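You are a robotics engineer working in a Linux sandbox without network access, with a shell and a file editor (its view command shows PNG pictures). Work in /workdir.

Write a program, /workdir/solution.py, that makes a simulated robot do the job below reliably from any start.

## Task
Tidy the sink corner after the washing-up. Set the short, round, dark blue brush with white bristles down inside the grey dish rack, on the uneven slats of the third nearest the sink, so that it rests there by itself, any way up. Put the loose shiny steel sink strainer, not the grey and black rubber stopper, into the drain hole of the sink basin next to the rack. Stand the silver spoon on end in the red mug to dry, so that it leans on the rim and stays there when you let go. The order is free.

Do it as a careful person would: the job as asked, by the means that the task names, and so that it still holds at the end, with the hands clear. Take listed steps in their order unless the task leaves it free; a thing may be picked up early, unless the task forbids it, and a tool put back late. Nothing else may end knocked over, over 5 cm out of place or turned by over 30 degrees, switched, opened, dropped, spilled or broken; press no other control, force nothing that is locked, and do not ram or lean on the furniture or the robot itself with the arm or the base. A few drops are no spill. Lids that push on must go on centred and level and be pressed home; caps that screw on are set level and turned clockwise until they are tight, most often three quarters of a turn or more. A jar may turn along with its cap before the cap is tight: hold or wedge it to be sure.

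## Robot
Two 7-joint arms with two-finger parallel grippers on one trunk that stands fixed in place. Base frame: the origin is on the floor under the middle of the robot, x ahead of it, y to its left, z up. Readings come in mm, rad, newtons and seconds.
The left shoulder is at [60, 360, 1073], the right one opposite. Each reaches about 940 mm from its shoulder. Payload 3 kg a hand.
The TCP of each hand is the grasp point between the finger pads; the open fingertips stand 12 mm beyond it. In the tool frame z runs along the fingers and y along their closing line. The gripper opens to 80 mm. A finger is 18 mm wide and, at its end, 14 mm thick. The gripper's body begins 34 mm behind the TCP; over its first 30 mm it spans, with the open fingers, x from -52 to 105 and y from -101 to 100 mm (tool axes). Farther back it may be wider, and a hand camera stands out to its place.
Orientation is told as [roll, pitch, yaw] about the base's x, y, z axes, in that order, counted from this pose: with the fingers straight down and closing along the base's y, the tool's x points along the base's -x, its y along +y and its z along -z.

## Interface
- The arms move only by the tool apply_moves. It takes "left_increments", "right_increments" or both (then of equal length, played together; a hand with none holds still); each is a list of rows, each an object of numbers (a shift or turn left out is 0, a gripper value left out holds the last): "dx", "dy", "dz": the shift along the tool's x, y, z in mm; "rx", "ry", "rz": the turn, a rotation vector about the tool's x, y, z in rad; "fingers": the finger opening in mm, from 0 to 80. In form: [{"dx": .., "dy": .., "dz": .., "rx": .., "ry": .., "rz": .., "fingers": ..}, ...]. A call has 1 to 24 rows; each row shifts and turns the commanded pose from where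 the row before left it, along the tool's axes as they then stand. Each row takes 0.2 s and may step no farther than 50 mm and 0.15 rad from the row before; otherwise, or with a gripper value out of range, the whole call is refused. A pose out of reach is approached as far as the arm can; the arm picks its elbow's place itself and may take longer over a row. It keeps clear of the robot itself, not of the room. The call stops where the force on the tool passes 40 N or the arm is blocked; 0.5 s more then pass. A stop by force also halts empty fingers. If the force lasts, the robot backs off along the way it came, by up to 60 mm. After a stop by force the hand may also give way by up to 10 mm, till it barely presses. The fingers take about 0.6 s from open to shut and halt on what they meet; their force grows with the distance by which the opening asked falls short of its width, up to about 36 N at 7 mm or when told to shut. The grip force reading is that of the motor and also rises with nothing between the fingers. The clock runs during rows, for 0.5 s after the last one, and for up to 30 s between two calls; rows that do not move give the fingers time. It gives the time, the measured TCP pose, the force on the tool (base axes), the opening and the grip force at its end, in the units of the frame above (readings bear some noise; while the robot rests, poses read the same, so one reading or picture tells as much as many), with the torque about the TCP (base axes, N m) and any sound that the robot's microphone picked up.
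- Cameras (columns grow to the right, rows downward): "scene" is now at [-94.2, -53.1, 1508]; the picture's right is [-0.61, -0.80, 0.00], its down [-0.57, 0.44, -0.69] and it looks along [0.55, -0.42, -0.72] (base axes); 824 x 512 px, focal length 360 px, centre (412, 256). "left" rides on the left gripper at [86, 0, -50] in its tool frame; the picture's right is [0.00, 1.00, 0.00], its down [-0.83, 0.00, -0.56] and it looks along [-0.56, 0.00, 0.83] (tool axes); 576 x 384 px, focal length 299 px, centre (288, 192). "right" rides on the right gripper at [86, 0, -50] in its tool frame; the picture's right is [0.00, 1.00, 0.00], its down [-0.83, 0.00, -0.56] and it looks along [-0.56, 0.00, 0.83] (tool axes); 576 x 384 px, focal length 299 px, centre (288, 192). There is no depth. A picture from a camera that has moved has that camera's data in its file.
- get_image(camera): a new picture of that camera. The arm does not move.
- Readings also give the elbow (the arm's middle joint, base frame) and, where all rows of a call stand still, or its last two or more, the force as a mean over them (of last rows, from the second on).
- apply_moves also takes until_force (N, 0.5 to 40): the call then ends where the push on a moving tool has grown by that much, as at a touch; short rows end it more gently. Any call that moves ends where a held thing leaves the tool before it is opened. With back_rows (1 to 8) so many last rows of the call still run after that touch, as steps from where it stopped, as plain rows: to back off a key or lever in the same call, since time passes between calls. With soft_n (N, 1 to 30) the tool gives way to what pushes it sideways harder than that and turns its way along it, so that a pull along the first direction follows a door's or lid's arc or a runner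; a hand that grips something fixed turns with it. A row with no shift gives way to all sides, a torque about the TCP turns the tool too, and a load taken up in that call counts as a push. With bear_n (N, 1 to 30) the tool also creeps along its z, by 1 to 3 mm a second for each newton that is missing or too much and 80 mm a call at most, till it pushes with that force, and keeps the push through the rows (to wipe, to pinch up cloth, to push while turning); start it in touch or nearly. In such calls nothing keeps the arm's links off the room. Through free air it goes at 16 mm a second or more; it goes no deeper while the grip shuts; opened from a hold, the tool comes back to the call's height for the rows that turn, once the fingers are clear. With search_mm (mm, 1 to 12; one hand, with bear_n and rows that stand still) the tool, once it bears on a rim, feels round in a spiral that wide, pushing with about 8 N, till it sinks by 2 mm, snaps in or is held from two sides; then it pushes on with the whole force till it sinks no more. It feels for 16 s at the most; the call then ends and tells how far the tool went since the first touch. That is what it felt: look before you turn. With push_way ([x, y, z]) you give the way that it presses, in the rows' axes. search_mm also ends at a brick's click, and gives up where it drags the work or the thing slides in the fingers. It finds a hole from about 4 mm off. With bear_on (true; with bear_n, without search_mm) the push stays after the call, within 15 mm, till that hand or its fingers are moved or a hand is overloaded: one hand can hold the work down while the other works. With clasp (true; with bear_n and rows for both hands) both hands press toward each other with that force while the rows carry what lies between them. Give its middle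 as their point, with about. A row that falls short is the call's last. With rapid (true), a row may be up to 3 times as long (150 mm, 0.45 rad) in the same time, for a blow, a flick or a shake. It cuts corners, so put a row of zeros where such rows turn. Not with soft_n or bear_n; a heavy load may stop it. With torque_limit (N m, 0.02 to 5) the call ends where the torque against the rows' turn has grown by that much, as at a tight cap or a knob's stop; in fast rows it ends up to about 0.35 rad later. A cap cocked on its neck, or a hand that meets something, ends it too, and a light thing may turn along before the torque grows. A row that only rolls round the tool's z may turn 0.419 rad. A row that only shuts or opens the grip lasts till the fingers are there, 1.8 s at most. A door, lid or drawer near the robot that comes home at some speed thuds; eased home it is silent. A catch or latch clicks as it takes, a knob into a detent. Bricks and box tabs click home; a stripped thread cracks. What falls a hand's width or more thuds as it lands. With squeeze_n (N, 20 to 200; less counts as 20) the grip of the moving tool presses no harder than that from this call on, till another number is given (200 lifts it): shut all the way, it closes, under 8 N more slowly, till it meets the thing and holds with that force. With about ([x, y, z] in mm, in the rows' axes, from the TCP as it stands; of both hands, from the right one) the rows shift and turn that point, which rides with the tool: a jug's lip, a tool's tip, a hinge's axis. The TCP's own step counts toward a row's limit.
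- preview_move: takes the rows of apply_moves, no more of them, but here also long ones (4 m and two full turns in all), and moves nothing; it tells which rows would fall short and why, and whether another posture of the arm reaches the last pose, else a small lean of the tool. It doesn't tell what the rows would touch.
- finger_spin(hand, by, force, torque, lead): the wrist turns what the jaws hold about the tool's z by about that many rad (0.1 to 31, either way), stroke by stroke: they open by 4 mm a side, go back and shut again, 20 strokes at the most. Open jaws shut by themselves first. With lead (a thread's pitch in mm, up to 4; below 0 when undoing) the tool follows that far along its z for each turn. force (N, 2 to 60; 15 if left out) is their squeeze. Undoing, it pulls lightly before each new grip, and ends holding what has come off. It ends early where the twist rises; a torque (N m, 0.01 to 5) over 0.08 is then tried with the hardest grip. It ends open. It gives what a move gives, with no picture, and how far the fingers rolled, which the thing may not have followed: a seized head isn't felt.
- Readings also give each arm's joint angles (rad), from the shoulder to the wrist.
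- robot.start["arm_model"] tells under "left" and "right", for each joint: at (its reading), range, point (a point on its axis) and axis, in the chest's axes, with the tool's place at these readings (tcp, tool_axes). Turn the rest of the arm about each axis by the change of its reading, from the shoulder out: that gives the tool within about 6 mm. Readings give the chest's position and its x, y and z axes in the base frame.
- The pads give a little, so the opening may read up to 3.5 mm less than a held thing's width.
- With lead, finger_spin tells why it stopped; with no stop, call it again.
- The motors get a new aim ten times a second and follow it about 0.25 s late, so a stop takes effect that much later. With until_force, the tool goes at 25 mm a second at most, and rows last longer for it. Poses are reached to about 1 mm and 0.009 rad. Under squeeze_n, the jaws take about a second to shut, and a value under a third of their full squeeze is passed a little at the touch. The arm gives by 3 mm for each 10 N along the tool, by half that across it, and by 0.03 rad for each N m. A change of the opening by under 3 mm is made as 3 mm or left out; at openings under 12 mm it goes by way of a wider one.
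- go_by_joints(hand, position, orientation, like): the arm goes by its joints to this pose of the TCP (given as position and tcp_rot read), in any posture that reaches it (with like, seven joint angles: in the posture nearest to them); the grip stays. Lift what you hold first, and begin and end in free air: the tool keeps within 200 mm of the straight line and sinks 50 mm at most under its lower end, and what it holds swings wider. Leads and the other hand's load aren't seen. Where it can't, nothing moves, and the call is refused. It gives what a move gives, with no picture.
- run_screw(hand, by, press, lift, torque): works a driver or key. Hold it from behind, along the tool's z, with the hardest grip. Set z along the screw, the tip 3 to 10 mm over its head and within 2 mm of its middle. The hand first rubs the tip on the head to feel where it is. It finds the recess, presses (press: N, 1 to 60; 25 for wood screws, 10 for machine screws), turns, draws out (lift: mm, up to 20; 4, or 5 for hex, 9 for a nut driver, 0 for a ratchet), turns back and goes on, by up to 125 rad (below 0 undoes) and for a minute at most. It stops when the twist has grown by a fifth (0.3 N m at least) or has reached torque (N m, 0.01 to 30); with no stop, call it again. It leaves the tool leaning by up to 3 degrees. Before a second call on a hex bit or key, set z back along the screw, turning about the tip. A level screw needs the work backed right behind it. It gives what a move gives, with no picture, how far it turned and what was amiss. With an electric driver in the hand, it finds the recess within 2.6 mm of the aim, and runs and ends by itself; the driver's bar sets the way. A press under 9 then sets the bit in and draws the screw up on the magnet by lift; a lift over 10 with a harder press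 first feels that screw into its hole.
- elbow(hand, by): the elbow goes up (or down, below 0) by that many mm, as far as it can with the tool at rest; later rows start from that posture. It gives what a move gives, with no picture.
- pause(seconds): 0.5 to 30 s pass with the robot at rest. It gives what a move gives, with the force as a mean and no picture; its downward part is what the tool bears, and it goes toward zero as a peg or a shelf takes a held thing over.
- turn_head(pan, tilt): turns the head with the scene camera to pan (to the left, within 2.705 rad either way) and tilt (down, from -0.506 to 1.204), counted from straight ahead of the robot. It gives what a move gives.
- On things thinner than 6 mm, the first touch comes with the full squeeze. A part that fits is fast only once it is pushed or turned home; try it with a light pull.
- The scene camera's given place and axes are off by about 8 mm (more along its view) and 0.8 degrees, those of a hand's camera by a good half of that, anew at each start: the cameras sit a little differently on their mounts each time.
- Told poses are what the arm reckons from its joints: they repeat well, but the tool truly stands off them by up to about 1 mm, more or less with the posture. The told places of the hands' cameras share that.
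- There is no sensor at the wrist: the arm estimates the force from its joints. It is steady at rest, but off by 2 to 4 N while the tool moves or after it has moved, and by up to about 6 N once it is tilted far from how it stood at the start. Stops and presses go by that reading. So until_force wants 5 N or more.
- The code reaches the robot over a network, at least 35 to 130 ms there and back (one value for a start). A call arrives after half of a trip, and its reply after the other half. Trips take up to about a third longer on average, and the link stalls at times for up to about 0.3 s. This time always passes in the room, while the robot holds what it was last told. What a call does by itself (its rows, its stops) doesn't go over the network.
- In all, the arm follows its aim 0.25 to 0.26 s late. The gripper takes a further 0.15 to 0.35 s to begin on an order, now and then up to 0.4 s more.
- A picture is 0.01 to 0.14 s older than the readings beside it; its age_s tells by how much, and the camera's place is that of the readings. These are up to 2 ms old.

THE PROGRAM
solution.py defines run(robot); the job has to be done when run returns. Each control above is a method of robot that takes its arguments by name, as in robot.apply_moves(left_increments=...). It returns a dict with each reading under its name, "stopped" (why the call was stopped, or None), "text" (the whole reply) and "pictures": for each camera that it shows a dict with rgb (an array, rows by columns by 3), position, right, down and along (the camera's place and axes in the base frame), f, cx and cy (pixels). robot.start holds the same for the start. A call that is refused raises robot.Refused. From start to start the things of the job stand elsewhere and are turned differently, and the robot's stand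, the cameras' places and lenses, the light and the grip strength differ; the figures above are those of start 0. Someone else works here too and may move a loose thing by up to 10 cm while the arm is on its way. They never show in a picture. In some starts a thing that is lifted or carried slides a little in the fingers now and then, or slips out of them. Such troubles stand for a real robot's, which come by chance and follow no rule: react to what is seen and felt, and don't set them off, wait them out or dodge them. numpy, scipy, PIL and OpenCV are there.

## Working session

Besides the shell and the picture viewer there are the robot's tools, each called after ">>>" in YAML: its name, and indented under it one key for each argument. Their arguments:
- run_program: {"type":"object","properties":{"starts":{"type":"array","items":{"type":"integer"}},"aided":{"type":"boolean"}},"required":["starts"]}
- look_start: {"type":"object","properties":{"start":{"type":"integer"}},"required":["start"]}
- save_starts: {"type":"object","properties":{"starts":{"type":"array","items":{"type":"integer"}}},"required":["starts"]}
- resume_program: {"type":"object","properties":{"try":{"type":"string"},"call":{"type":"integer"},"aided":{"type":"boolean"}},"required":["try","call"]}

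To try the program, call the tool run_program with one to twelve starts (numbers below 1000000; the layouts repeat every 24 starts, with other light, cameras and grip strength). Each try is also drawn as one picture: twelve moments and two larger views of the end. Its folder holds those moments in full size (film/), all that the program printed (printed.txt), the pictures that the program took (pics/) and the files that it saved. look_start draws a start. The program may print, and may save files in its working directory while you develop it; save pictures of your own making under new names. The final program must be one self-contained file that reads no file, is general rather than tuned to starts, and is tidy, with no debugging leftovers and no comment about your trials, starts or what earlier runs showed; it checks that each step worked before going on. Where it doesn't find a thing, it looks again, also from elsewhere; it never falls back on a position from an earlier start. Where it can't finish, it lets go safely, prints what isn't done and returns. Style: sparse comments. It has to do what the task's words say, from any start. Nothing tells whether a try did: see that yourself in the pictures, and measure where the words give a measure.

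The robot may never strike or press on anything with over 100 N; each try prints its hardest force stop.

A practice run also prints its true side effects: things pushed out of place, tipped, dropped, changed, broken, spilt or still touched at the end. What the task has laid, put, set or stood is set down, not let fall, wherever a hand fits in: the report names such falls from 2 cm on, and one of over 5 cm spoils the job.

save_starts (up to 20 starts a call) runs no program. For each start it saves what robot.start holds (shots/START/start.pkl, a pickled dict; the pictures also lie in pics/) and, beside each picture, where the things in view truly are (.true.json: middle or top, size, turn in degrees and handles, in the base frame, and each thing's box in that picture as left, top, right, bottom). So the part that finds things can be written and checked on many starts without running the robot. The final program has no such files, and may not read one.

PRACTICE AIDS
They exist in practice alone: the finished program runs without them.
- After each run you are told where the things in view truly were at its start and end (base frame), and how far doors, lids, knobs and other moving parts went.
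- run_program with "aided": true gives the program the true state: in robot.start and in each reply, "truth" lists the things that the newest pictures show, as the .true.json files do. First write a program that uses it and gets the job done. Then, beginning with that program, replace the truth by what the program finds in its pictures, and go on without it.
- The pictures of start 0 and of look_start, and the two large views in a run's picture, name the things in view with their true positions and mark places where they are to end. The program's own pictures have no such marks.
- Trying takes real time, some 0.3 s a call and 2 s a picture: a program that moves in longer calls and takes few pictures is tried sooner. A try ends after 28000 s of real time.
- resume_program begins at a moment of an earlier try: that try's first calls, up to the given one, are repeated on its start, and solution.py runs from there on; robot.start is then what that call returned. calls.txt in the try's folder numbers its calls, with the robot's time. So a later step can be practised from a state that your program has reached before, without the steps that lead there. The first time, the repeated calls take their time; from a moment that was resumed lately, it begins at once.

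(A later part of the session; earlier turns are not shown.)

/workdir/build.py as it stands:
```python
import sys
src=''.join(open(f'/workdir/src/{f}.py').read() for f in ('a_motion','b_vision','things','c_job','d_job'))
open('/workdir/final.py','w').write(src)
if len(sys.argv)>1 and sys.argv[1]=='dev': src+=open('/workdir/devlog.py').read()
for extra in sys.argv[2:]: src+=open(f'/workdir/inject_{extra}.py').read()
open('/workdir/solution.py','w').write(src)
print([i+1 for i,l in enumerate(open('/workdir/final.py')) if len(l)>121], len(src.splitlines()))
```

```bash
cd /workdir && python build.py && cmp solution.py solution_044.py && echo same; wc -l src/*.py; cat probe.py
```

```text
[] 1739
same
  501 src/a_motion.py
  347 src/b_vision.py
  210 src/c_job.py
  523 src/d_job.py
  158 src/things.py
    9 src/things_aid.py
 1748 total
import pickle
def run(robot):
    s=robot.start
    for k,v in s.items():
        if k.startswith('right') or k in('t','stopped','text'): print(k,v)
    pickle.dump({k:v for k,v in s.items() if k!='pictures'},open('probe.pkl','wb'))
    robot.get_image(camera='right')
    import math
    x,y,z=s['right_position']
    robot.turn_head(pan=math.atan2(y,x+100),tilt=0.45)
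    robot.get_image(camera='scene')
```

```bash
cd /workdir && cat src/a_motion.py
```

```text
"""Tidy the sink corner: brush into the rack, strainer into the drain, spoon into the mug."""
import contextlib
import functools
import itertools
from collections import namedtuple
from dataclasses import dataclass

import cv2
import numpy as np
from scipy.ndimage import minimum_filter
from scipy.optimize import least_squares, minimize
from scipy.spatial.transform import Rotation

UP = np.array([0.0, 0.0, 1.0])
TOOL_DOWN = np.diag([-1.0, 1.0, -1.0])
CAMERA_AT = np.array([86.0, 0.0, -50.0])
CAMERA_ALONG = np.array([-0.56, 0.0, 0.83])

# Heights of the kitchen's surfaces in mm.
COUNTER_Z = 910.0
DECK_Z = 914.0
MAT_Z = 929.0
SLATS_Z = 941.0
BASIN_Z = 757.0
DRAIN_Z = 745.0
MUG_FLOOR_Z = 917.0

rng = np.random.default_rng(1)


class Trouble(Exception):
    """A step did not go as planned."""


class NotFound(Trouble):
    """A thing was seen nowhere."""


class OutOfSight(Trouble):
    """No hand can bring its camera to look at a place."""


MISHAPS = (Trouble, ValueError, cv2.error)


# ---------------------------------------------------------------- geometry

def unit(v):
    v = np.asarray(v, float)
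    return v / np.maximum(np.linalg.norm(v, axis=-1, keepdims=True), 1e-9)


def dot(a, b):
    return np.sum(a * b, axis=-1)


def flat(v):
    return np.asarray(v, float) * [1, 1, 0]


def angle(a, b):
    return np.degrees(np.arccos(np.clip(dot(unit(a), unit(b)), -1, 1)))


def heading(yaw, tilt=90.0):
    """Unit vector that leans from the vertical by tilt toward yaw (degrees)."""
    yaw, tilt = np.broadcast_arrays(np.radians(yaw), np.radians(tilt))
    return np.stack([np.sin(tilt) * np.cos(yaw), np.sin(tilt) * np.sin(yaw), np.cos(tilt)], -1)


def turn(axis, degrees):
    vector = unit(axis) * np.radians(degrees)[..., None]
    return Rotation.from_rotvec(vector.reshape(-1, 3)).as_matrix().reshape(*vector.shape, 3)


def apply(matrix, v):
    return np.einsum("...ij,...j->...i", matrix, v)


def across(v, axis):
    """Unit vector along the part of v that is square to axis."""
    return unit(v - dot(v, axis)[..., None] * axis)


def square(z, y):
    """Axes with that y, and with z as nearly as it allows."""
    z = across(z, y)
    return np.stack([np.cross(y, z), y, z], -1)


def aim(a, b):
    """Smallest rotation that takes direction a to direction b."""
    return turn(np.cross(a, b) + [1e-9, 0, 0], angle(a, b))


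def box_gap(points, low, high, rounding=0.0):
    low, high = np.array(low, np.float32), np.array(high, np.float32)
    d = [np.abs(c - (a + b) / 2) - ((b - a) / 2 - rounding) for c, a, b in zip(points, low, high)]
    outside = np.sqrt(sum(np.maximum(c, 0) ** 2 for c in d))
    return outside + np.minimum(np.maximum(np.maximum(d[0], d[1]), d[2]), 0) - rounding


def rod_gap(points, a, b, radius):
    a = np.array(a, np.float32)
    d = np.array(b, np.float32) - a
    rel = [c - o for c, o in zip(points, a)]
    t = np.clip(sum(c * k for c, k in zip(rel, d)) / max(float(d @ d), 1e-6), 0, 1)
    return np.sqrt(sum((c - t * k) ** 2 for c, k in zip(rel, d))) - radius


def drum_gap(points, middle, axis, radius, half_length):
    rel = [c - np.float32(o) for c, o in zip(points, middle)]
    along = np.abs(sum(c * np.float32(k) for c, k in zip(rel, axis)))
    side = np.sqrt(np.maximum(sum(c * c for c in rel) - along ** 2, 0)) - radius
    end = along - half_length
    return np.hypot(np.maximum(side, 0), np.maximum(end, 0)) + np.minimum(np.maximum(side, end), 0)


class Room:
    """Obstacles; the fixed ones are measured from the middle of the drain."""

    def __init__(self, drain):
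        self.drain = flat(drain)
        self.rack = self.drain + [105, 461, 0]
        self.things = {}

    def tap(self):
        foot, out = self.drain + [243, -189, 0], heading(135)
        arc = [foot + out * 112 * (1 - np.cos(t)) + UP * (1224 + 112 * np.sin(t))
               for t in np.linspace(0, 2.95, 7)]
        line = [foot + UP * 925, foot + UP * 1060] + arc + [foot + out * 245 + UP * 1108]
        return list(zip(line, line[1:], [25] + [15] * 7 + [19]))

    def gap(self, points, ignore=()):
        """Distance from each point to the nearest obstacle."""
        world = np.moveaxis(points, -1, 0).astype(np.float32)
        p = [c - np.float32(o) for c, o in zip(world, self.drain)]
        hollow = -box_gap(p, (-194, -174, BASIN_Z), (182, 188, 2000), 50)
        above = p[2] - np.where(p[1] < 255, DECK_Z, COUNTER_Z).astype(np.float32)
        gaps = [np.where(hollow > 0, np.hypot(hollow, np.maximum(above, 0)), np.maximum(hollow, above)),
                343 - p[0],
                box_gap(p, (145, -520, 905), (310, 115, 922)),
                box_gap(p, (175, -520, 905), (305, 102, MAT_Z)),
                box_gap(p, (120, -700, 900), (345, -220, 1020)),
                box_gap(p, (-300, -2000, 900), (345, -650, 1160))]
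        r = [c - np.float32(o) for c, o in zip(world, self.rack)]
        inside = box_gap(r, (-150, -160, SLATS_Z), (146, 165, 2000))
        gaps += [np.maximum(box_gap(r, (-168, -195, 900), (170, 225, 1008)), -inside),
                 box_gap(r, (-58, -5, 900), (70, 170, 985)),
                 box_gap(r, (-135, -224, 998), (150, -190, 1016)),
                 box_gap(r, (160, -200, 900), (240, -40, 1048))]
        gaps += [rod_gap(world, *rod) for rod in self.tap()]
        gaps += [drum_gap(world, *drum) for name, drums in self.things.items() if name not in ignore
                 for drum in drums]
        return functools.reduce(np.minimum, gaps)

    def support(self, points):
        """Height of the surface that a thing rests on at each point."""
        x, y = np.moveaxis(points - self.drain, -1, 0)[:2]
        u, v = np.moveaxis(points - self.rack, -1, 0)[:2]
        return np.select([(x > 145) & (x < 310) & (y > -520) & (y < 115),
                          (x > -200) & (x < 190) & (np.abs(y) < 190),
                          (np.abs(u) < 160) & (np.abs(v) < 180),
                          (x > -242) & (x < 290) & (y < 250)],
                         [MAT_Z, BASIN_Z, SLATS_Z, DECK_Z], COUNTER_Z)

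    def over_top(self, points):
        """How far inside the counter's edges each point is."""
        p = points - self.drain
        return np.minimum(np.minimum(p[..., 0] + 294, 875 - p[..., 1]), p[..., 1] + 240)

    def off_towel(self, points):
        return box_gap(np.moveaxis(points - self.drain, -1, 0), (-204, 680, 0), (48, 864, 2000))


# ---------------------------------------------------------------- arms

HAND_BALLS = np.array(
    [(0, y, -52, 19) for y in np.linspace(-82, 82, 9)]
    + [(0, y, -88, 22) for y in np.linspace(-76, 76, 6)]
    + [(x, y, -43, 10) for x in (-8, 8) for y in (-90, 90)]
    + [(88, 0, -66, 21), (55, 0, -84, 13), (-39, 0, -57, 20), (-39, 0, -72, 20),
       (0, -72, -124, 24), (0, 72, -124, 24), (0, 0, -126, 48), (0, 0, -165, 52),
       (0, 0, -207, 54), (0, 0, -252, 56)], float)
FINGER_BALLS = np.array([(-4, 7, 4, 7), (4, 7, 4, 7), (0, 8, -7, 9), (0, 17, -24, 10)], float)
FOREARM_BALLS = [(330, 0, 62), (280, 0, 62), (235, 0, 62), (195, 15, 60), (160, 35, 56),
                 (120, 58, 50), (80, 70, 52), (40, 78, 54), (0, 80, 56), (0, 0, 58)]


class Arm:
    """Kinematics of one arm and a cover of balls round it, for many postures at once."""

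    def __init__(self, start, side):
        model = start["arm_model"][side]
        chest, axes = np.array(start["chest position"]), np.array(start["chest axes"])
        self.side = side
        self.zero = np.array(model["at"])
        self.low, self.high = np.array(model["range"]).T
        self.low[[0, 2]], self.high[[0, 2]] = -2.1, 2.1
        self.points = np.array(model["point"]) @ axes + chest
        self.axes = unit(np.array(model["axis"]) @ axes)
        self.tcp = np.array(model["tcp"]) @ axes + chest
        self.rot = Rotation.from_matrix((np.array(model["tool_axes"]) @ axes).T).as_matrix()
        self.skew = np.cross(np.eye(3), self.axes[:, None])
        self.shoulder, _, upper, elbow, wrist = self.points[:5]
        back = self.axes[4] * np.sign(self.axes[4] @ (elbow - wrist))
        inward = self.axes[5] * (1 if side == "right" else -1)
        balls = [(2, self.shoulder + (upper - self.shoulder) * k, 66) for k in (0.55, 0.8)]
        balls += [(3, elbow + self.axes[3] * k, 66) for k in (-45, 45)]
        balls += [(4, wrist + back * a + inward * b, r) for a, b, r in FOREARM_BALLS]
        balls += [(5, (wrist + self.tcp - 215 * self.rot[:, 2]) / 2, 58)]
        self.links, self.centres, self.radii = map(np.array, zip(*balls))
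        self.load = np.zeros((0, 4))

    def frames(self, q):
        d = (q - self.zero)[:, :, None, None]
        turns = np.eye(3) + np.sin(d) * self.skew + (1 - np.cos(d)) * (self.skew @ self.skew)
        shifts = self.points - apply(turns, self.points)
        for i in range(1, 7):
            shifts[:, i] = shifts[:, i - 1] + apply(turns[:, i - 1], shifts[:, i])
            turns[:, i] = turns[:, i - 1] @ turns[:, i]
        return turns, shifts, apply(turns[:, 6], self.tcp) + shifts[:, 6], turns[:, 6] @ self.rot

    def tool(self, q):
        return [v[0] for v in self.frames(q[None])[2:]]

    def jacobian(self, q):
        """Also gives the tool's position and axes."""
        turns, shifts, at, rot = self.frames(q)
        axes = apply(turns, self.axes)
        levers = at[:, None] - apply(turns, self.points) - shifts
        return np.concatenate([np.cross(axes, levers) / 1000, axes], 2), at, rot

    def solve(self, p, rot, q, steps):
        """Least-motion inverse kinematics, as the robot's own follows a row."""
        for step in range(steps + 1):
            jac, at, now = self.jacobian(q)
            error = np.hstack([(p - at) / 1000, Rotation.from_matrix(rot @ now.swapaxes(1, 2)).as_rotvec()])
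            if step == steps:
                return q, np.abs(error * [1, 1, 1, 0.2, 0.2, 0.2]).max(1) < 6e-4
            dq = (jac @ np.linalg.solve(jac.swapaxes(1, 2) @ jac + 1e-4 * np.eye(6), error[..., None]))[..., 0]
            dq *= np.minimum(1, 0.5 / np.maximum(np.abs(dq).max(1, keepdims=True), 1e-9))
            q = np.clip(q + dq, self.low, self.high)

    def awkwardness(self, q):
        """Cost of coming near a singular posture, where the tool strays from a straight line."""
        ease = np.linalg.svd(self.jacobian(q)[0] * [1, 1, 1, 0.3, 0.3, 0.3], compute_uv=False)[:, -1]
        return (np.maximum(0.07 - ease / np.clip(q[:, 3] / 1.5, 0.4, 1), 0) / 0.015) ** 2

    def balls(self, q, width, loaded=True):
        """Centres and radii: the links, then the hand, the fingers and the load."""
        turns, shifts, at, rot = self.frames(q)
        finger = FINGER_BALLS + [0, width / 2, 0, 0]
        own = np.vstack([HAND_BALLS, finger, finger * [1, -1, 1, 1], self.load[:None if loaded else 0]])
        links = apply(turns[:, self.links], self.centres) + shifts[:, self.links]
        hand = at[:, None] + own[:, :3] @ rot.swapaxes(1, 2)
        return np.concatenate([links, hand], 1), np.r_[self.radii, own[:, 3]]

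    def strain(self, q):
        """Cost of coming near the joints' stops or the stretched arm."""
        room = np.minimum(q - self.low, self.high - q)
        return (np.maximum(0.22 - room, 0) ** 2).sum(1) * 500 + np.maximum(0.85 - q[:, 3], 0) ** 2 * 150

    def postures(self, p):
        """Random postures that point toward p."""
        n = len(p)
        q = rng.uniform([-0.5, -0.9, -1.5, 1.0, -1.2, 0.3, -3.2], [0.5, 1.1, 1.5, 2.7, 1.2, 2.0, 1.7], (n, 7))
        way = p - self.shoulder
        q[:, 0] += np.arctan2(way[:, 1], way[:, 0]) * np.sign(self.axes[0, 2]) - 0.7 * q[:, 2]
        return np.clip(q, self.low, self.high)


Plan = namedtuple("Plan", "arm x poses q cost gap")
JOINT_SWEEP = np.array([1, 1, 1, 1, 0.6, 0.6, 0.4])
N_LINKS = len(FOREARM_BALLS) + 5
FINGERS = slice(N_LINKS + len(HAND_BALLS), N_LINKS + len(HAND_BALLS) + 2 * len(FINGER_BALLS))


class Body:
    """Plans and makes the robot's moves."""

    def __init__(self, robot):
        self.robot = robot
        self.state = dict(robot.start)
        self.arms = {side: Arm(robot.start, side) for side in ("right", "left")}
        self.room = None

    def call(self, control, **arguments):
        try:
            reply = getattr(self.robot, control)(**arguments)
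        except self.robot.Refused as refusal:
            raise Trouble(f"{control} was refused: {refusal}") from None
        self.state.update(reply)
        return reply

    def joints(self, arm):
        return np.array(self.state[f"{arm.side}_joint angles"])

    def width(self, arm):
        return self.state[f"{arm.side}_gripper_width"]

    def pose(self, arm):
        rot = Rotation.from_euler("xyz", self.state[f"{arm.side}_tcp_rot"]).as_matrix() @ TOOL_DOWN
        return np.array(self.state[f"{arm.side}_position"]), rot

    def other(self, arm):
        return self.arms["left" if arm.side == "right" else "right"]

    def gaps(self, arm, q, width, ignore=(), loaded=True):
        """Free room round each of the arm's balls, and their centres."""
        centres, radii = arm.balls(q, width, loaded)
        gaps = self.room.gap(centres, ignore) - radii
        points = np.moveaxis(centres, -1, 0).astype(np.float32)
        own = rod_gap(points[:, :, 8:], arm.shoulder - 400 * UP, arm.shoulder + 30 * UP, 105)
        gaps[:, 8:] = np.minimum(gaps[:, 8:], own - radii[8:])
        gaps = np.minimum(gaps, rod_gap(points, (-130, 0, 700), (-130, 0, 1520), 110) - radii)
        other = self.other(arm)
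        theirs, sizes = other.balls(self.joints(other)[None], 80)
        near = [0, 2, 3, 5, 8, 10, 12, 13, N_LINKS + 1, N_LINKS + 7, FINGERS.start - 3, FINGERS.start - 1]
        theirs = np.vstack([theirs[0, near], other.shoulder, other.shoulder - 150 * UP])
        for centre, size in zip(theirs, np.r_[np.maximum(sizes[near], 60), 90, 90]):
            gaps = np.minimum(gaps, rod_gap(points, centre, centre, size + 30) - radii)
        return gaps, centres

    def choose(self, *problem, **options):
        """The best plan of up to three searches, or None."""
        plans = []
        while len(plans) < 3 and not any(plan and plan.cost < 25 for plan in plans):
            plans.append(self.evolve(*problem, **options))
        return min(filter(None, plans), key=lambda plan: plan.cost, default=None)

    def evolve(self, arm, bounds, build, width, ignore=(), margin=12.0, touch=0.0, effort=5, stay=0.6,
               sights=()):
        """Search build's parameters and the arm's posture for the best chain of poses.

        build(x) gives positions, rotations and a cost; the chain runs from the pose that
        matters out into free air. touch is how much nearer than the hand the fingers may come;
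        sights are lines of sight that the arm should stay out of.
        """
        low, high = np.array(bounds, float).T
        here = self.joints(arm)
        x = rng.uniform(low, high, (700, len(low)))
        q, best = None, None
        for step in range(effort):
            p, rot, cost = build(x)
            if q is None:
                q = arm.postures(p[:, 0])
                q[::3] = here
            q, ok = arm.solve(p[:, 0], rot[:, 0], q, 8 if step else 18)
            keep = np.flatnonzero(ok & np.isfinite(cost))
            if not len(keep):
                return best
            x, q, p, rot, cost = x[keep], q[keep], p[keep], rot[keep], cost[keep]
            outer, least = q, np.full(len(q), np.inf)
            for k in range(p.shape[1]):
                if k:
                    before = outer
                    outer, ok = arm.solve(p[:, k], rot[:, k], outer, 3)
                    cost = cost + 500 * ~ok + 60 * np.maximum(np.abs(outer - before).max(1) - 0.35, 0)
                last = k == p.shape[1] - 1
                gaps, centres = self.gaps(arm, outer, width, () if last else ignore, loaded=last)
                if not last:
                    gaps[:, FINGERS] += touch
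                gap = gaps.min(1)
                least = np.minimum(least, gap)
                cost = cost + arm.strain(outer) / p.shape[1] + arm.awkwardness(outer)
            cost = cost + 20 * np.maximum(1 - least / margin, 0) ** 2 + 0.3 * np.maximum(25 - gap, 0)
            for sight in sights:
                cost = cost + 0.1 * np.maximum(-rod_gap(np.moveaxis(centres, -1, 0), *sight, 110).min(1), 0)
            cost = cost + stay * np.linalg.norm((outer - here) * [1, 1, 1, 1, 1, 1, 0.5], axis=1)
            order = np.argsort(cost)[:24]
            i = order[0]
            if least[i] > 0 and cost[i] < 300 and (best is None or cost[i] < best.cost):
                best = Plan(arm, x[i], list(zip(p[i], rot[i])), outer[i], cost[i], least[i])
            parents = order[(rng.random(220) ** 2 * len(order)).astype(int)]
            spread = 0.72 ** step * rng.random((220, 1))
            x = np.clip(x[parents] + rng.normal(size=(220, len(low))) * (high - low) * 0.2 * spread, low, high)
            q = np.clip(q[parents] + rng.normal(size=(220, 7)) * 0.5 * spread, arm.low, arm.high)
        return best

    def hazard(self, arm, q):
        """How badly each posture crowds the room or lifts a load high or near the edge; also its least gap."""
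        gaps, centres = self.gaps(arm, q, self.width(arm))
        cost = (np.maximum(38 - gaps, 0) ** 2).sum(1) / 100 + np.maximum(15 - gaps, 0).sum(1) * 3 + arm.strain(q)
        if len(arm.load):
            load = centres[:, FINGERS.stop:]
            cost += np.maximum((load[..., 2] - arm.load[:, 3]).min(1) - COUNTER_Z - 30, 0) / 12
            cost += np.maximum(110 - self.room.over_top(load.mean(1)), 0) ** 2 / 200
        return cost, gaps.min(1)

    def route(self, arm, goal):
        """A smooth, short and safe path through the joints' space, and the least gap at each of its postures."""
        t, orders = np.linspace(0, 1, 41)[:, None], np.arange(1, 7)
        straight = self.joints(arm) * (1 - t) + goal * t
        waves = np.sin(np.pi * t * orders) / orders
        nudges = np.vstack([np.zeros(7), 0.004 * np.eye(7)])

        def rate(bends):
            path = straight + waves @ bends.reshape(-1, 7)
            probes = (path[1:] + path[:-1])[:, None] / 2 + nudges
            hazard = self.hazard(arm, probes.reshape(-1, 7))[0].reshape(-1, 8)
            steps = np.diff(path, axis=0) * JOINT_SWEEP
            length, here = np.linalg.norm(steps, axis=1, keepdims=True) + 1e-6, hazard[:, :1]
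            slope = (waves[1:] + waves[:-1]).T @ ((hazard[:, 1:] - here) / 0.008 * length)
            slope += np.diff(waves, axis=0).T @ (steps * JOINT_SWEEP * (here / length + 80))
            return (here * length + 40 * length ** 2).sum(), slope.ravel()

        gap = self.hazard(arm, straight)[1]
        wanted = min(20, gap[0] - 4, gap[-1] - 4)
        best = (np.inf, straight, gap)
        if gap.min() > wanted + 15 and not len(arm.load):
            return straight, gap
        for trial, wide in enumerate(np.linspace(0, 1.2, 12)):
            pool = rng.normal(size=(40, 6, 7)) * wide * rng.random((40, 1, 1)) / orders[:, None] ** 2
            rough = self.hazard(arm, (straight + waves @ pool)[:, ::2].reshape(-1, 7))[0].reshape(40, -1).sum(1)
            found = minimize(rate, pool[rough.argmin()].ravel(), jac=True, method="L-BFGS-B", options={"maxfun": 45})
            path = np.clip(straight + waves @ found.x.reshape(-1, 7), arm.low, arm.high)
            if found.fun < best[0]:
                best = found.fun, path, self.hazard(arm, path)[1]
            if best[2].min() > wanted and (trial > 2 or not len(arm.load)):
                break
        if best[2].min() < min(5, wanted):
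            raise Trouble(f"no clear way for the {arm.side} arm")
        return best[1:]

    def hop(self, arm, q):
        p, rot = arm.tool(q)
        rpy = Rotation.from_matrix(rot @ TOOL_DOWN).as_euler("xyz")
        return self.call("go_by_joints", hand=arm.side, position=p.tolist(), orientation=rpy.tolist(),
                         like=q.tolist())["stopped"]

    def stages(self, arm, goal):
        """The fewest postures of a route with safe hops between them; hops are short where room is scarce."""
        path, gap = self.route(arm, goal)
        last = 0
        for k in range(2, len(path)):
            room = np.minimum(gap[last:k + 1], 110)
            chord = self.hazard(arm, np.linspace(path[last], path[k], len(room)))[1]
            long = np.linalg.norm((path[k] - path[last]) * JOINT_SWEEP) ** 2 > max(room.min(), 8) / 150
            if long or (chord < np.minimum(0.85 * room - 1, 45)).any():
                last = k - 1
                yield path[last]
        yield goal

    def travel(self, arm, goal):
        """Go to a posture through free air; draw back from anything in the way."""
        for q in list(self.stages(arm, goal)):
            before = self.joints(arm)
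            stopped = self.hop(arm, q)
            if stopped:
                if not len(arm.load) or self.width(arm) > 1:
                    self.hop(arm, before)
                raise Trouble(stopped)

    def move(self, arm, poses, steps, **options):
        """Straight moves through the poses, by so many mm a row; with until_force, a touch ends them."""
        p, rot = self.pose(arm)
        rows = []
        for (goal, goal_rot), step in zip(poses, np.broadcast_to(steps, len(poses))):
            spin = Rotation.from_matrix(rot.T @ goal_rot).as_rotvec()
            n = int(max(np.linalg.norm(goal - p) / step, np.linalg.norm(spin) / min(step / 250, 0.14))) + 1
            for _ in range(n):
                rows.append(dict(zip(("dx", "dy", "dz", "rx", "ry", "rz"),
                                     (np.r_[rot.T @ (goal - p), spin] / n).tolist())))
                rot = rot @ Rotation.from_rotvec(spin / n).as_matrix()
            p = goal
        for part in np.array_split(rows, len(rows) // 24 + 1) if rows else ():
            reply = self.call("apply_moves", **{f"{arm.side}_increments": list(part)}, **options)
            if reply["stopped"]:
                if "until_force" in options:
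                    return
                raise Trouble(reply["stopped"])

    def touch(self, plan, beyond):
        """Gently in along a plan's chain and that far beyond its end, up to a touch; gives the way left to the end."""
        p, rot = plan.poses[0]
        self.move(plan.arm, [plan.poses[1], (p + beyond, rot)], (4, 2), until_force=6)
        return self.pose(plan.arm)[0] - p

    def lift(self, arm, by):
        p, rot = self.pose(arm)
        self.move(arm, [(p + by * UP, rot)], 10)

    def grip(self, arm, width, **options):
        rows = [{"fingers": float(np.clip(width, 0, 80))}, {}, {}]
        self.call("apply_moves", **{f"{arm.side}_increments": rows}, **options)
        return self.width(arm)

    @contextlib.contextmanager
    def close_in(self, plan, way_out=None):
        """Go to the free end of a plan's chain; whatever happens, come back out along that many of its poses."""
        self.travel(plan.arm, plan.q)
        try:
            yield
        finally:
            inmost = plan.poses[0][0]
            for _ in range(3):
                out = np.linalg.norm(self.pose(plan.arm)[0] - inmost) + 3
                rest = [pose for pose in plan.poses[:way_out] if np.linalg.norm(pose[0] - inmost) > out]
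                with contextlib.suppress(Trouble):
                    self.move(plan.arm, rest, 15)
```

```bash
cd /workdir && cat src/c_job.py; cat devlog.py
```

```text
# ---------------------------------------------------------------- grasps and set-downs

def chain(p, rot, first, second, lengths):
    """Poses that back away from p, by two lengths along first and two more along second."""
    a, b, c, d = lengths
    steps = [0 * first, a * first, b * first, b * first + c * second, b * first + (c + d) * second]
    return np.stack([p + step for step in steps], 1), np.repeat(rot[:, None], 5, 1)


ESCAPE = [(-1, 1), (-1, 1), (-0.5, 1)]


def brush_grasp(body, arm, brush):
    """Across the waist, from whatever side is free."""
    axis = brush.rot[:, 2]
    top = across(UP + [1e-3, 0, 0], axis)

    def build(x):
        roll, lean, flip, skew, lift = x.T[:5]
        back = apply(turn(axis, roll), top)
        closing = np.cross(axis, back)
        along = -apply(turn(closing, lean), back)
        rot = turn(back, skew) @ square(along, closing * np.sign(flip)[:, None])
        short = np.maximum(29 + 19 * np.abs(np.sin(np.radians(lean))) - 34 * np.cos(np.radians(lean)), -1.5)
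        p = brush.at - 11 * axis + back * np.minimum(short, 6)[:, None]
        first = across(-rot[:, :, 2] + UP * lift[:, None], rot[:, :, 1])
        slant = angle(along, -UP) if abs(axis[2]) > 0.7 else lean
        cost = (slant / 18) ** 2 + (skew / 6) ** 2 + (np.clip(short, 0, 6) / 3) ** 2
        return *chain(p, rot, first, unit(first + x[:, 5:]), (15, 45, 25, 25)), cost

    span, lean = (180, 75) if abs(axis[2]) > 0.7 else (55, 50)
    bounds = [(-span, span), (-lean, lean), (-1, 1), (-12, 12), (0, 1), *ESCAPE]
    return body.choose(arm, bounds, build, BRUSH.opening, ignore=[BRUSH], touch=9, effort=10)


def brush_set_down(body, arm, held):
    """On its side in the middle of the third of the rack nearest the sink."""
    level = aim(held.rot[:, 2], [0, -1, 0])

    def build(x):
        yaw, roll, dx, dy = x.T
        rot = turn(UP, yaw) @ turn([0, 1, 0], roll) @ level
        middle = body.room.rack + np.stack([dx, dy - 98, 0 * dx + SLATS_Z + 29.5], 1)
        cost = (np.sin(np.radians(yaw)) / 0.35) ** 2 + (dx / 60) ** 2 + (dy / 10) ** 2
        cost += (angle(rot[:, :, 2], -UP) / 20) ** 2
        return *chain(middle - apply(rot, held.at), rot, UP, UP, (30, 55, 25, 25)), cost

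    bounds = [(-180, 180), (-180, 180), (-80, 60), (-15, 15)]
    return body.choose(arm, bounds, build, BRUSH.opening, touch=5, effort=9)


def strainer_grasp(body, arm, strainer):
    """By the knob, as nearly along the strainer's axis as the room allows."""
    axis = strainer.rot[:, 2]

    def build(x):
        off, about, lift = x.T[:3]
        closing = apply(turn(axis, about), strainer.rot[:, 0])
        back = apply(turn(closing, off), axis)
        sin, cos = np.sin(np.radians(off))[:, None], np.cos(np.radians(off))[:, None]
        short = np.maximum(39.2 * np.abs(sin) - 2.8 * cos - 32, -4)
        p = strainer.at + strainer.rot @ KNOB + back * short + np.cross(back, closing) * 2 * sin
        first = unit(back + axis * lift[:, None])
        cost = (np.maximum(np.abs(off) - 45, 0) / 5) ** 2 + np.abs(off) / 10
        return *chain(p, square(-back, closing), first, unit(first + x[:, 3:]), (10, 32, 28, 28)), cost

    bounds = [(-76, 76), (-180, 180), (0, 0.6), *ESCAPE]
    return body.choose(arm, bounds, build, STRAINER.opening, ignore=[STRAINER], touch=12, effort=14, margin=10)


def strainer_set_down(body, arm, held, seat):
    """Upright and down to its seat, or else leaning in the drain so that it can be taken anew."""
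    level = aim(held.rot[:, 2], UP)
    hinge = unit(np.cross(-level[:, 2], UP) + [1e-9, 0, 0])
    off = angle(-level[:, 2], UP)

    def build(x):
        yaw, tilt = x.T[:2]
        rot = turn(UP, yaw) @ turn(hinge, tilt) @ level
        p = body.room.drain + UP * (SEATED_Z if seat else LEANING_Z) - apply(rot, held.at)
        cost = np.zeros(len(x)) if seat else ((tilt - 20) / 6) ** 2
        return *chain(p, rot, UP, unit(UP + x[:, 2:] @ np.eye(2, 3)), (20, 50, 35, 35)), cost

    bounds = [(-180, 180), (0, 0 if seat else off), (-0.6, 0.6), (-0.6, 0.6)]
    return body.choose(arm, bounds, build, STRAINER.opening, touch=30, effort=9, margin=8)


def pin_grasp(body, arm, strainer):
    """An overturned strainer by its pin, from so far to the side that the hand can tip it back."""
    axis = -strainer.rot[:, 2]

    def build(x):
        off, about, lift = x.T[:3]
        closing = apply(turn(axis, about), strainer.rot[:, 0])
        back = apply(turn(closing, -off), axis)
        first = unit(back + axis * lift[:, None])
        p = strainer.at + strainer.rot @ PIN + 3 * back
        cost = ((off - 70) / 8) ** 2
        return *chain(p, square(-back, closing), first, unit(first + x[:, 3:]), (15, 35, 28, 28)), cost

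    bounds = [(20, 70), (-180, 180), (0, 3), *ESCAPE]
    return body.choose(arm, bounds, build, STRAINER.opening, ignore=[STRAINER], touch=12, effort=14, margin=10)


def strainer_tip_back(body, arm, held):
    """On its edge on the basin's floor, leaning toward the pin, so that it settles the right way up."""
    radii, heights = STRAINER_SHAPE.rh.T

    def build(x):
        yaw, lean, roll, dx, dy = x.T[:5]
        back = heading(yaw, lean)
        rot = turn(UP, yaw) @ turn([0, 1, 0], lean) @ turn(UP, roll) @ TOOL_DOWN
        tilt = np.radians(angle(rot @ held.rot[:, 2], UP))[:, None]
        height = BASIN_Z + 5 + (radii * np.sin(tilt) - heights * np.cos(tilt)).max(1)
        middle = body.room.drain + np.stack([dx, dy, height], 1)
        cost = (np.degrees(tilt[:, 0]) / 75) ** 8 + (np.maximum(100 - np.hypot(dx, dy), 0) / 10) ** 2
        return *chain(middle - rot @ held.at, rot, back, unit(UP + back + x[:, 5:]), (20, 50, 30, 30)), cost

    bounds = [(-180, 180), (20, 75), (-60, 60), (-115, 105), (-95, 110), *ESCAPE]
    return body.choose(arm, bounds, build, 70, touch=8, effort=14, margin=10)


def on_handle(spoon, floor, x, flip):
    """The hand at a place on the lying spoon's handle, tilted and rolled; also how far short the pads' middle stays."""
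    place, tilt, roll = x.T
    ahead = unit(flat(spoon.rot[..., 0]))
    side = apply(turn(ahead, roll), np.cross(UP, ahead))
    along = apply(turn(side, -tilt), np.cross(side, ahead))
    rot = square(along, side * flip)
    handle = spoon.at + apply(spoon.rot, on_spoon(place))
    short = (floor + 1 + np.abs(rot[:, 2]) @ [9, SPOON.opening / 2 + 10, 12] - handle[:, 2]) / -along[:, 2]
    return handle - along * short[:, None], rot, short - 7 * np.abs(np.tan(np.radians(tilt)))


SPOON_HOLD = np.array([-32.0, 32.0, 0.0])


def spoon_grasp(body, arm, spoon, flip):
    """By the edges of the handle, with the fingers pointing toward the bowl."""
    def build(x):
        p, rot, short = on_handle(spoon, body.room.support(spoon.at), x, flip)
        cost = (((x - SPOON_HOLD) / (6, 9, 4)) ** 2).sum(1) + (np.maximum(short - 6, 0) / 1.2) ** 2
        cost += 8 * (rot[:, :, 0] @ spoon.rot[:, 0] < 0)  # the camera should see the bowl
        return *chain(p, rot, UP, UP, (15, 50, 30, 30)), cost

    bounds = [(-42, -18), (0, 42), (-12, 12)]
    return body.choose(arm, bounds, build, SPOON.opening, ignore=[SPOON], touch=9, effort=7, margin=8)


def leeway(room, spoon):
    """The level room beside points along the lying spoon."""
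    line = spoon.at[..., None, :] + flat(spoon.rot[..., None, :, 0]) * np.linspace(-92, 92, 7)[:, None]
    free = np.minimum(room.gap(line + 35 * UP, [SPOON]), np.minimum(room.over_top(line), room.off_towel(line)))
    return free - 10 * np.abs(room.support(line) - room.support(spoon.at)[..., None])


def cramp(room, spoon):
    """Cost of how little room the lying spoon and the best hold on it have."""
    hand, axes, _ = on_handle(spoon, room.support(spoon.at), SPOON_HOLD + 0 * spoon.at, -1)
    space = room.gap(hand[:, None] + HAND_BALLS[:, :3] @ axes.swapaxes(1, 2), [SPOON]) - HAND_BALLS[:, 3]
    return (np.maximum(30 - leeway(room, spoon).min(1), 0) / 10) ** 2 + (np.maximum(22 - space.min(1), 0) / 4) ** 2


def spoon_slide(body, arm, spoon):
    """The shut fingertips on the spoon's bowl, and the stroke that slides it into the open."""
    room, bowl = body.room, spoon.at + spoon.rot @ BOWL
    wanted = np.minimum(leeway(room, spoon), 32)

    def build(x):
        dx, dy, spin, delay, yaw, lean = x.T
        rot = turn(UP, yaw) @ turn([0, 1, 0], lean) @ TOOL_DOWN
        p = bowl - 12 * rot[:, :, 2] + 9 * rot[:, :, 0] * np.tanh(6 * rot[:, 2, :1])
        points, rots = chain(p, rot, UP, UP, (18, 50, 30, 30))
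        cost = (np.hypot(dx, dy) / 120) ** 2 + (spin / 90) ** 2 + (lean / 15) ** 2
        for share in (0.25, 0.5, 0.75, 1):
            at, turned = bowl + share * x[:, :2] @ np.eye(2, 3), turn(UP, spin * share ** 2 ** delay)
            moved = Pose(at + turned @ (spoon.at - bowl), turned @ spoon.rot)
            cost += (np.maximum(wanted - leeway(room, moved), 0).max(1) / 6) ** 2
            points = np.concatenate([(at + apply(turned, p - bowl))[:, None], points], 1)
            rots = np.concatenate([(turned @ rot)[:, None], rots], 1)
        return points, rots, cost + cramp(room, moved)

    bounds = [(-160, 160), (-220, 220), (-110, 110), (-1, 2), (-180, 180), (-35, 35)]
    plan = body.choose(arm, bounds, build, 0, ignore=[SPOON], touch=9, effort=12, margin=10)
    return plan and (plan._replace(poses=plan.poses[4:]), plan.poses[3::-1])


def off_the_handle(p, rot):
    """The hand's way out from the standing spoon: back, then up."""
    return [p - back * rot[..., 2] + up * UP for back, up in ((22, 0), (45, 0), (45, 35), (45, 70))]


def spoon_set_down(body, arm, held, mug):
    """Bowl down at one side of the mug's floor, the handle just short of the rim across from it."""
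    def build(x):
        yaw, spin, lean = x.T
        out, up = heading(yaw), heading(yaw, lean)
        rot = standing(up, -out, spin) @ held.rot.T
        tip = flat(mug.at) - 14 * out + UP * (MUG_FLOOR_Z + 1)
        p = tip - apply(rot, held.at + held.rot @ SPOON.tip)
        cost = ((lean - 22) / 5) ** 2 + (np.sin(np.radians(spin)) / 0.6) ** 2 + (spin / 130) ** 2
        cost += (np.maximum(70 - body.room.over_top(p), 0) / 30) ** 2
        way_in = chain(p, rot, unit(UP + 0.16 * out), UP, (25, 70, 35, 30))[0]
        points = np.concatenate([np.stack(off_the_handle(p, rot)[::-1], 1), way_in], 1)
        return points, np.repeat(rot[:, None], 9, 1), cost

    plan = body.choose(arm, [(-180, 180), (-180, 180), (10, 22)], build, SPOON.opening, effort=8)
    return plan and plan._replace(poses=plan.poses[4:])

# ---- development logging
import pickle,time,traceback
np.set_printoptions(suppress=True,precision=1,linewidth=170)
LOG=[]; HOPS=[]; TR={}; J=[]; OUT=open('dev.txt','w')
def say(*a): print(f"{J[0].body.state['t']:.0f}" if J else '',*a,file=OUT,flush=True)
NAMES={'brush':'palm brush','strainer':'basket strainer','spoon':'spoon','mug':'mug','stopper':'disposer stopper'}
def true(th):
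    name=NAMES[th.name]
    if name not in TR: return None
    t=TR[name]; C=np.array(t['centre'])
    if name=='palm brush':
        a=heading(t['yaw']-90) if 60<t['tilt']<120 else UP*(-1 if t['tilt']<60 else 1)
        bt=TR.get('brush soap button')
        if bt and 40<np.linalg.norm(C-bt['centre'])<55: a=unit(C-bt['centre'])
        return Pose(C,aim(UP,a))
    if name=='basket strainer': return Pose(C,aim(UP,unit(np.array(t['handles'][0])-C)))
    if name=='mug': return Pose(C-18.5*heading(t['yaw']),turn(UP,t['yaw']))
    if name=='spoon':
        x=unit(C-t['handles'][0]); return Pose(C,aim(np.array([1.,0,0]),x))
    return Pose(C,np.eye(3))
def err(th,p):
    T=true(th)
    if T is None: return ''
    k=0 if th in (SPOON,MUG) else 2
    return f"err {p.at-T.at} {angle(p.rot[:,k],T.rot[:,k]):.0f}d"
def wrap(owner,name,after):
    f=getattr(owner,name) if not isinstance(owner,dict) else owner[name]
    def g(*a,**k):
        t=time.process_time()
        try: r=f(*a,**k)
        except Trouble as e:
            if name in('call','confirm','check_grip','route','move'): say('TROUBLE',name,str(e)[:160],'w',J[0].arm and J[0].body.width(J[0].arm))
            raise
        after(r,time.process_time()-t,*a,**k); return r
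    g.__name__=name
    if isinstance(owner,dict): owner[name]=g
    else: setattr(owner,name,g)
def truth(r):
    if 'truth' in r: TR.update({t['name']+('' if 'centre' in t else '_top'):t for t in r['truth']})
def a_call(r,t,s,control,**k):
    truth(r)
    if control=='go_by_joints':
        q=np.array(r[k['hand']+'_joint angles']); HOPS.append((s.state['t'],k['like'],q))
        if np.abs(q-k['like']).max()>0.15 and abs(q[1])>.2 or np.abs(q-k['like'])[[1,3,4,5,6]].max()>.14: say('DEVIATES',np.round(k['like'],2).tolist(),np.round(q-k['like'],2).tolist())
    if 'leant' in r.get('text',''): say('LEANT',[l for l in r['text'].splitlines() if 'leant' in l])
    if r.get('stopped') and ('until_force' not in k or 'limit' in r['stopped']): say('stopped',control,r['stopped'][:150])
wrap(Body,'call',a_call)
def a_pic(r,t,s,cam):
    st=[f.name for f in traceback.extract_stack() if f.name not in('g','picture','view','views','run','attempt','<module>','_run')][-4:]
    r.index=len(LOG)
    LOG.append(dict(tag=' '.join(st[:-1]),cam=cam,pic=r.data,mount=s.mounts.get(cam,np.zeros(6)),known=dict(TR),state={k:v for k,v in s.body.state.items() if k.startswith(('left_','right_','t')) and k not in('truth','text')},load=J[0].load and (J[0].load.thing.name,tuple(J[0].load.held)),places={t.name:tuple(p[:2]) for t,p in J[0].places.items()},drain=J[0].room and J[0].room.drain))
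wrap(Eyes,'picture',a_pic)
wrap(Eyes,'calibrate',lambda r,t,s,arm:say('mount',arm.side,len(r),s.mounts[arm.side]))
wrap(Job,'find_kitchen',lambda r,t,s:say('kitchen',s.room.drain))
def a_search(r,t,shape,P,*a,**k):
    for n in ('KITCHEN','DRAIN','RACK'):
        if shape is globals()[n+'_SHAPE']: say(n,[p.index for p in P],r[0].at,round(r[0].score,2),[round(float(f.score),2) for f in r if np.linalg.norm(f.at-r[0].at)>(40 if n[0]=='K' else 8)][:1],f'{t:.1f}s')
wrap(globals(),'search',a_search)
wrap(Job,'seek',lambda r,t,s,th,P,m,h:say('seek',th.name,[p.index for p in P],(r.at-s.room.drain).round(),'tilt',angle(r.rot[:,2],UP).round(),round(r.score,2),err(th,r),f'{t:.1f}s'))
def a_refine(r,t,shape,P,pose,spread,reaches,*a):
    if tuple(reaches)==(1.5,.8): say('  confirm',P[0].index,round(r.score,2),np.linalg.norm(r.at-pose.at).round(1))
wrap(globals(),'refine',a_refine)
for n in ('confirm','check_grip'): wrap(Job,n,lambda *a,**k:0)
def a_move(r,t,s,arm,poses,step,**k):
    r=bool(s.state['stopped'])
    if 'bear_n' in k or 'until_force' in k and s.state['stopped']: say('  move',k,s.pose(arm)[0]-poses[-1][0],s.state[arm.side+'_wrist_force'],s.state['stopped'] and s.state['stopped'][:30])
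    if not len(poses): return
    p,R=s.pose(arm); a=np.degrees(Rotation.from_matrix(R.T@poses[-1][1]).magnitude()); d=p-poses[-1][0]
    if (not r and (np.linalg.norm(d)>3 or a>2)) or (r and (np.linalg.norm(d[:2])>6 or a>3)): say('  STRAYS',r,d,round(a,1),np.round(s.joints(arm),2).tolist())
wrap(Body,'move',a_move)
def a_route(r,t,s,arm,goal):
    if r[1].min()<15 or t>3: say('  ROUTE',r[1][[0,-1]],r[1].min().round(),f'{t:.1f}s')
wrap(Body,'route',a_route)
for n in ('brush_grasp','brush_set_down','strainer_grasp','strainer_set_down','spoon_grasp','spoon_set_down','pin_grasp','strainer_tip_back'):
    wrap(globals(),n,lambda r,t,b,arm,*a,n=n,**k:say(' ',n,arm.side[0],*((r.x[:4],'gap',round(r.gap,1),'cost',round(r.cost,1)) if r else ['NONE']),k or ''))
wrap(globals(),'spoon_slide',lambda r,t,b,arm,*a:say('  spoon_slide',arm.side[0],*((r[0].x,'gap',round(r[0].gap,1),'cost',round(r[0].cost,1)) if r else ['NONE'])))
wrap(Job,'slide',lambda r,t,s,spoon,c:say('  SLID' if r else '  no slide',np.round(c),s.places[SPOON].at-s.room.drain,err(SPOON,s.places[SPOON])))
def a_load(r,t,s):
    th,h=s.load.thing,s.load.held; p,R=s.body.pose(s.arm); say('  load',len(LOG)-1,'CHANGED' if r else '',h.at,'w',s.body.width(s.arm),err(th,Pose(p+R@h.at,R@h.rot)) if th.loose else '')
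wrap(Job,'check_load',a_load)
wrap(Job,'lower',lambda r,t,s,*a:say('  lowered',round(r,1),'w',s.body.width(s.arm)))
wrap(Job,'feel_for_hole',lambda r,t,s,plan:say('  FELT',s.body.pose(s.arm)[0]-plan.poses[0][0]))
wrap(Job,'mug_seen_by_head',lambda r,t,s,P:say('  head',P.index,r.at-s.places[MUG].at,round(r.score,2)))
_init=Job.__init__
def init(s,robot):
    if 'scene' not in robot.start.get('pictures',{}): robot.start['pictures']=robot.get_image(camera='scene')['pictures']
    _init(s,robot); J[:]=[s]; truth(robot.start)
Job.__init__=init
_run=run
def run(robot):
    try: _run(robot)
    finally:
        say('end'); pickle.dump(dict(log=LOG,hops=HOPS,D=J[0].room and J[0].room.drain),open('log.pkl','wb'))
```

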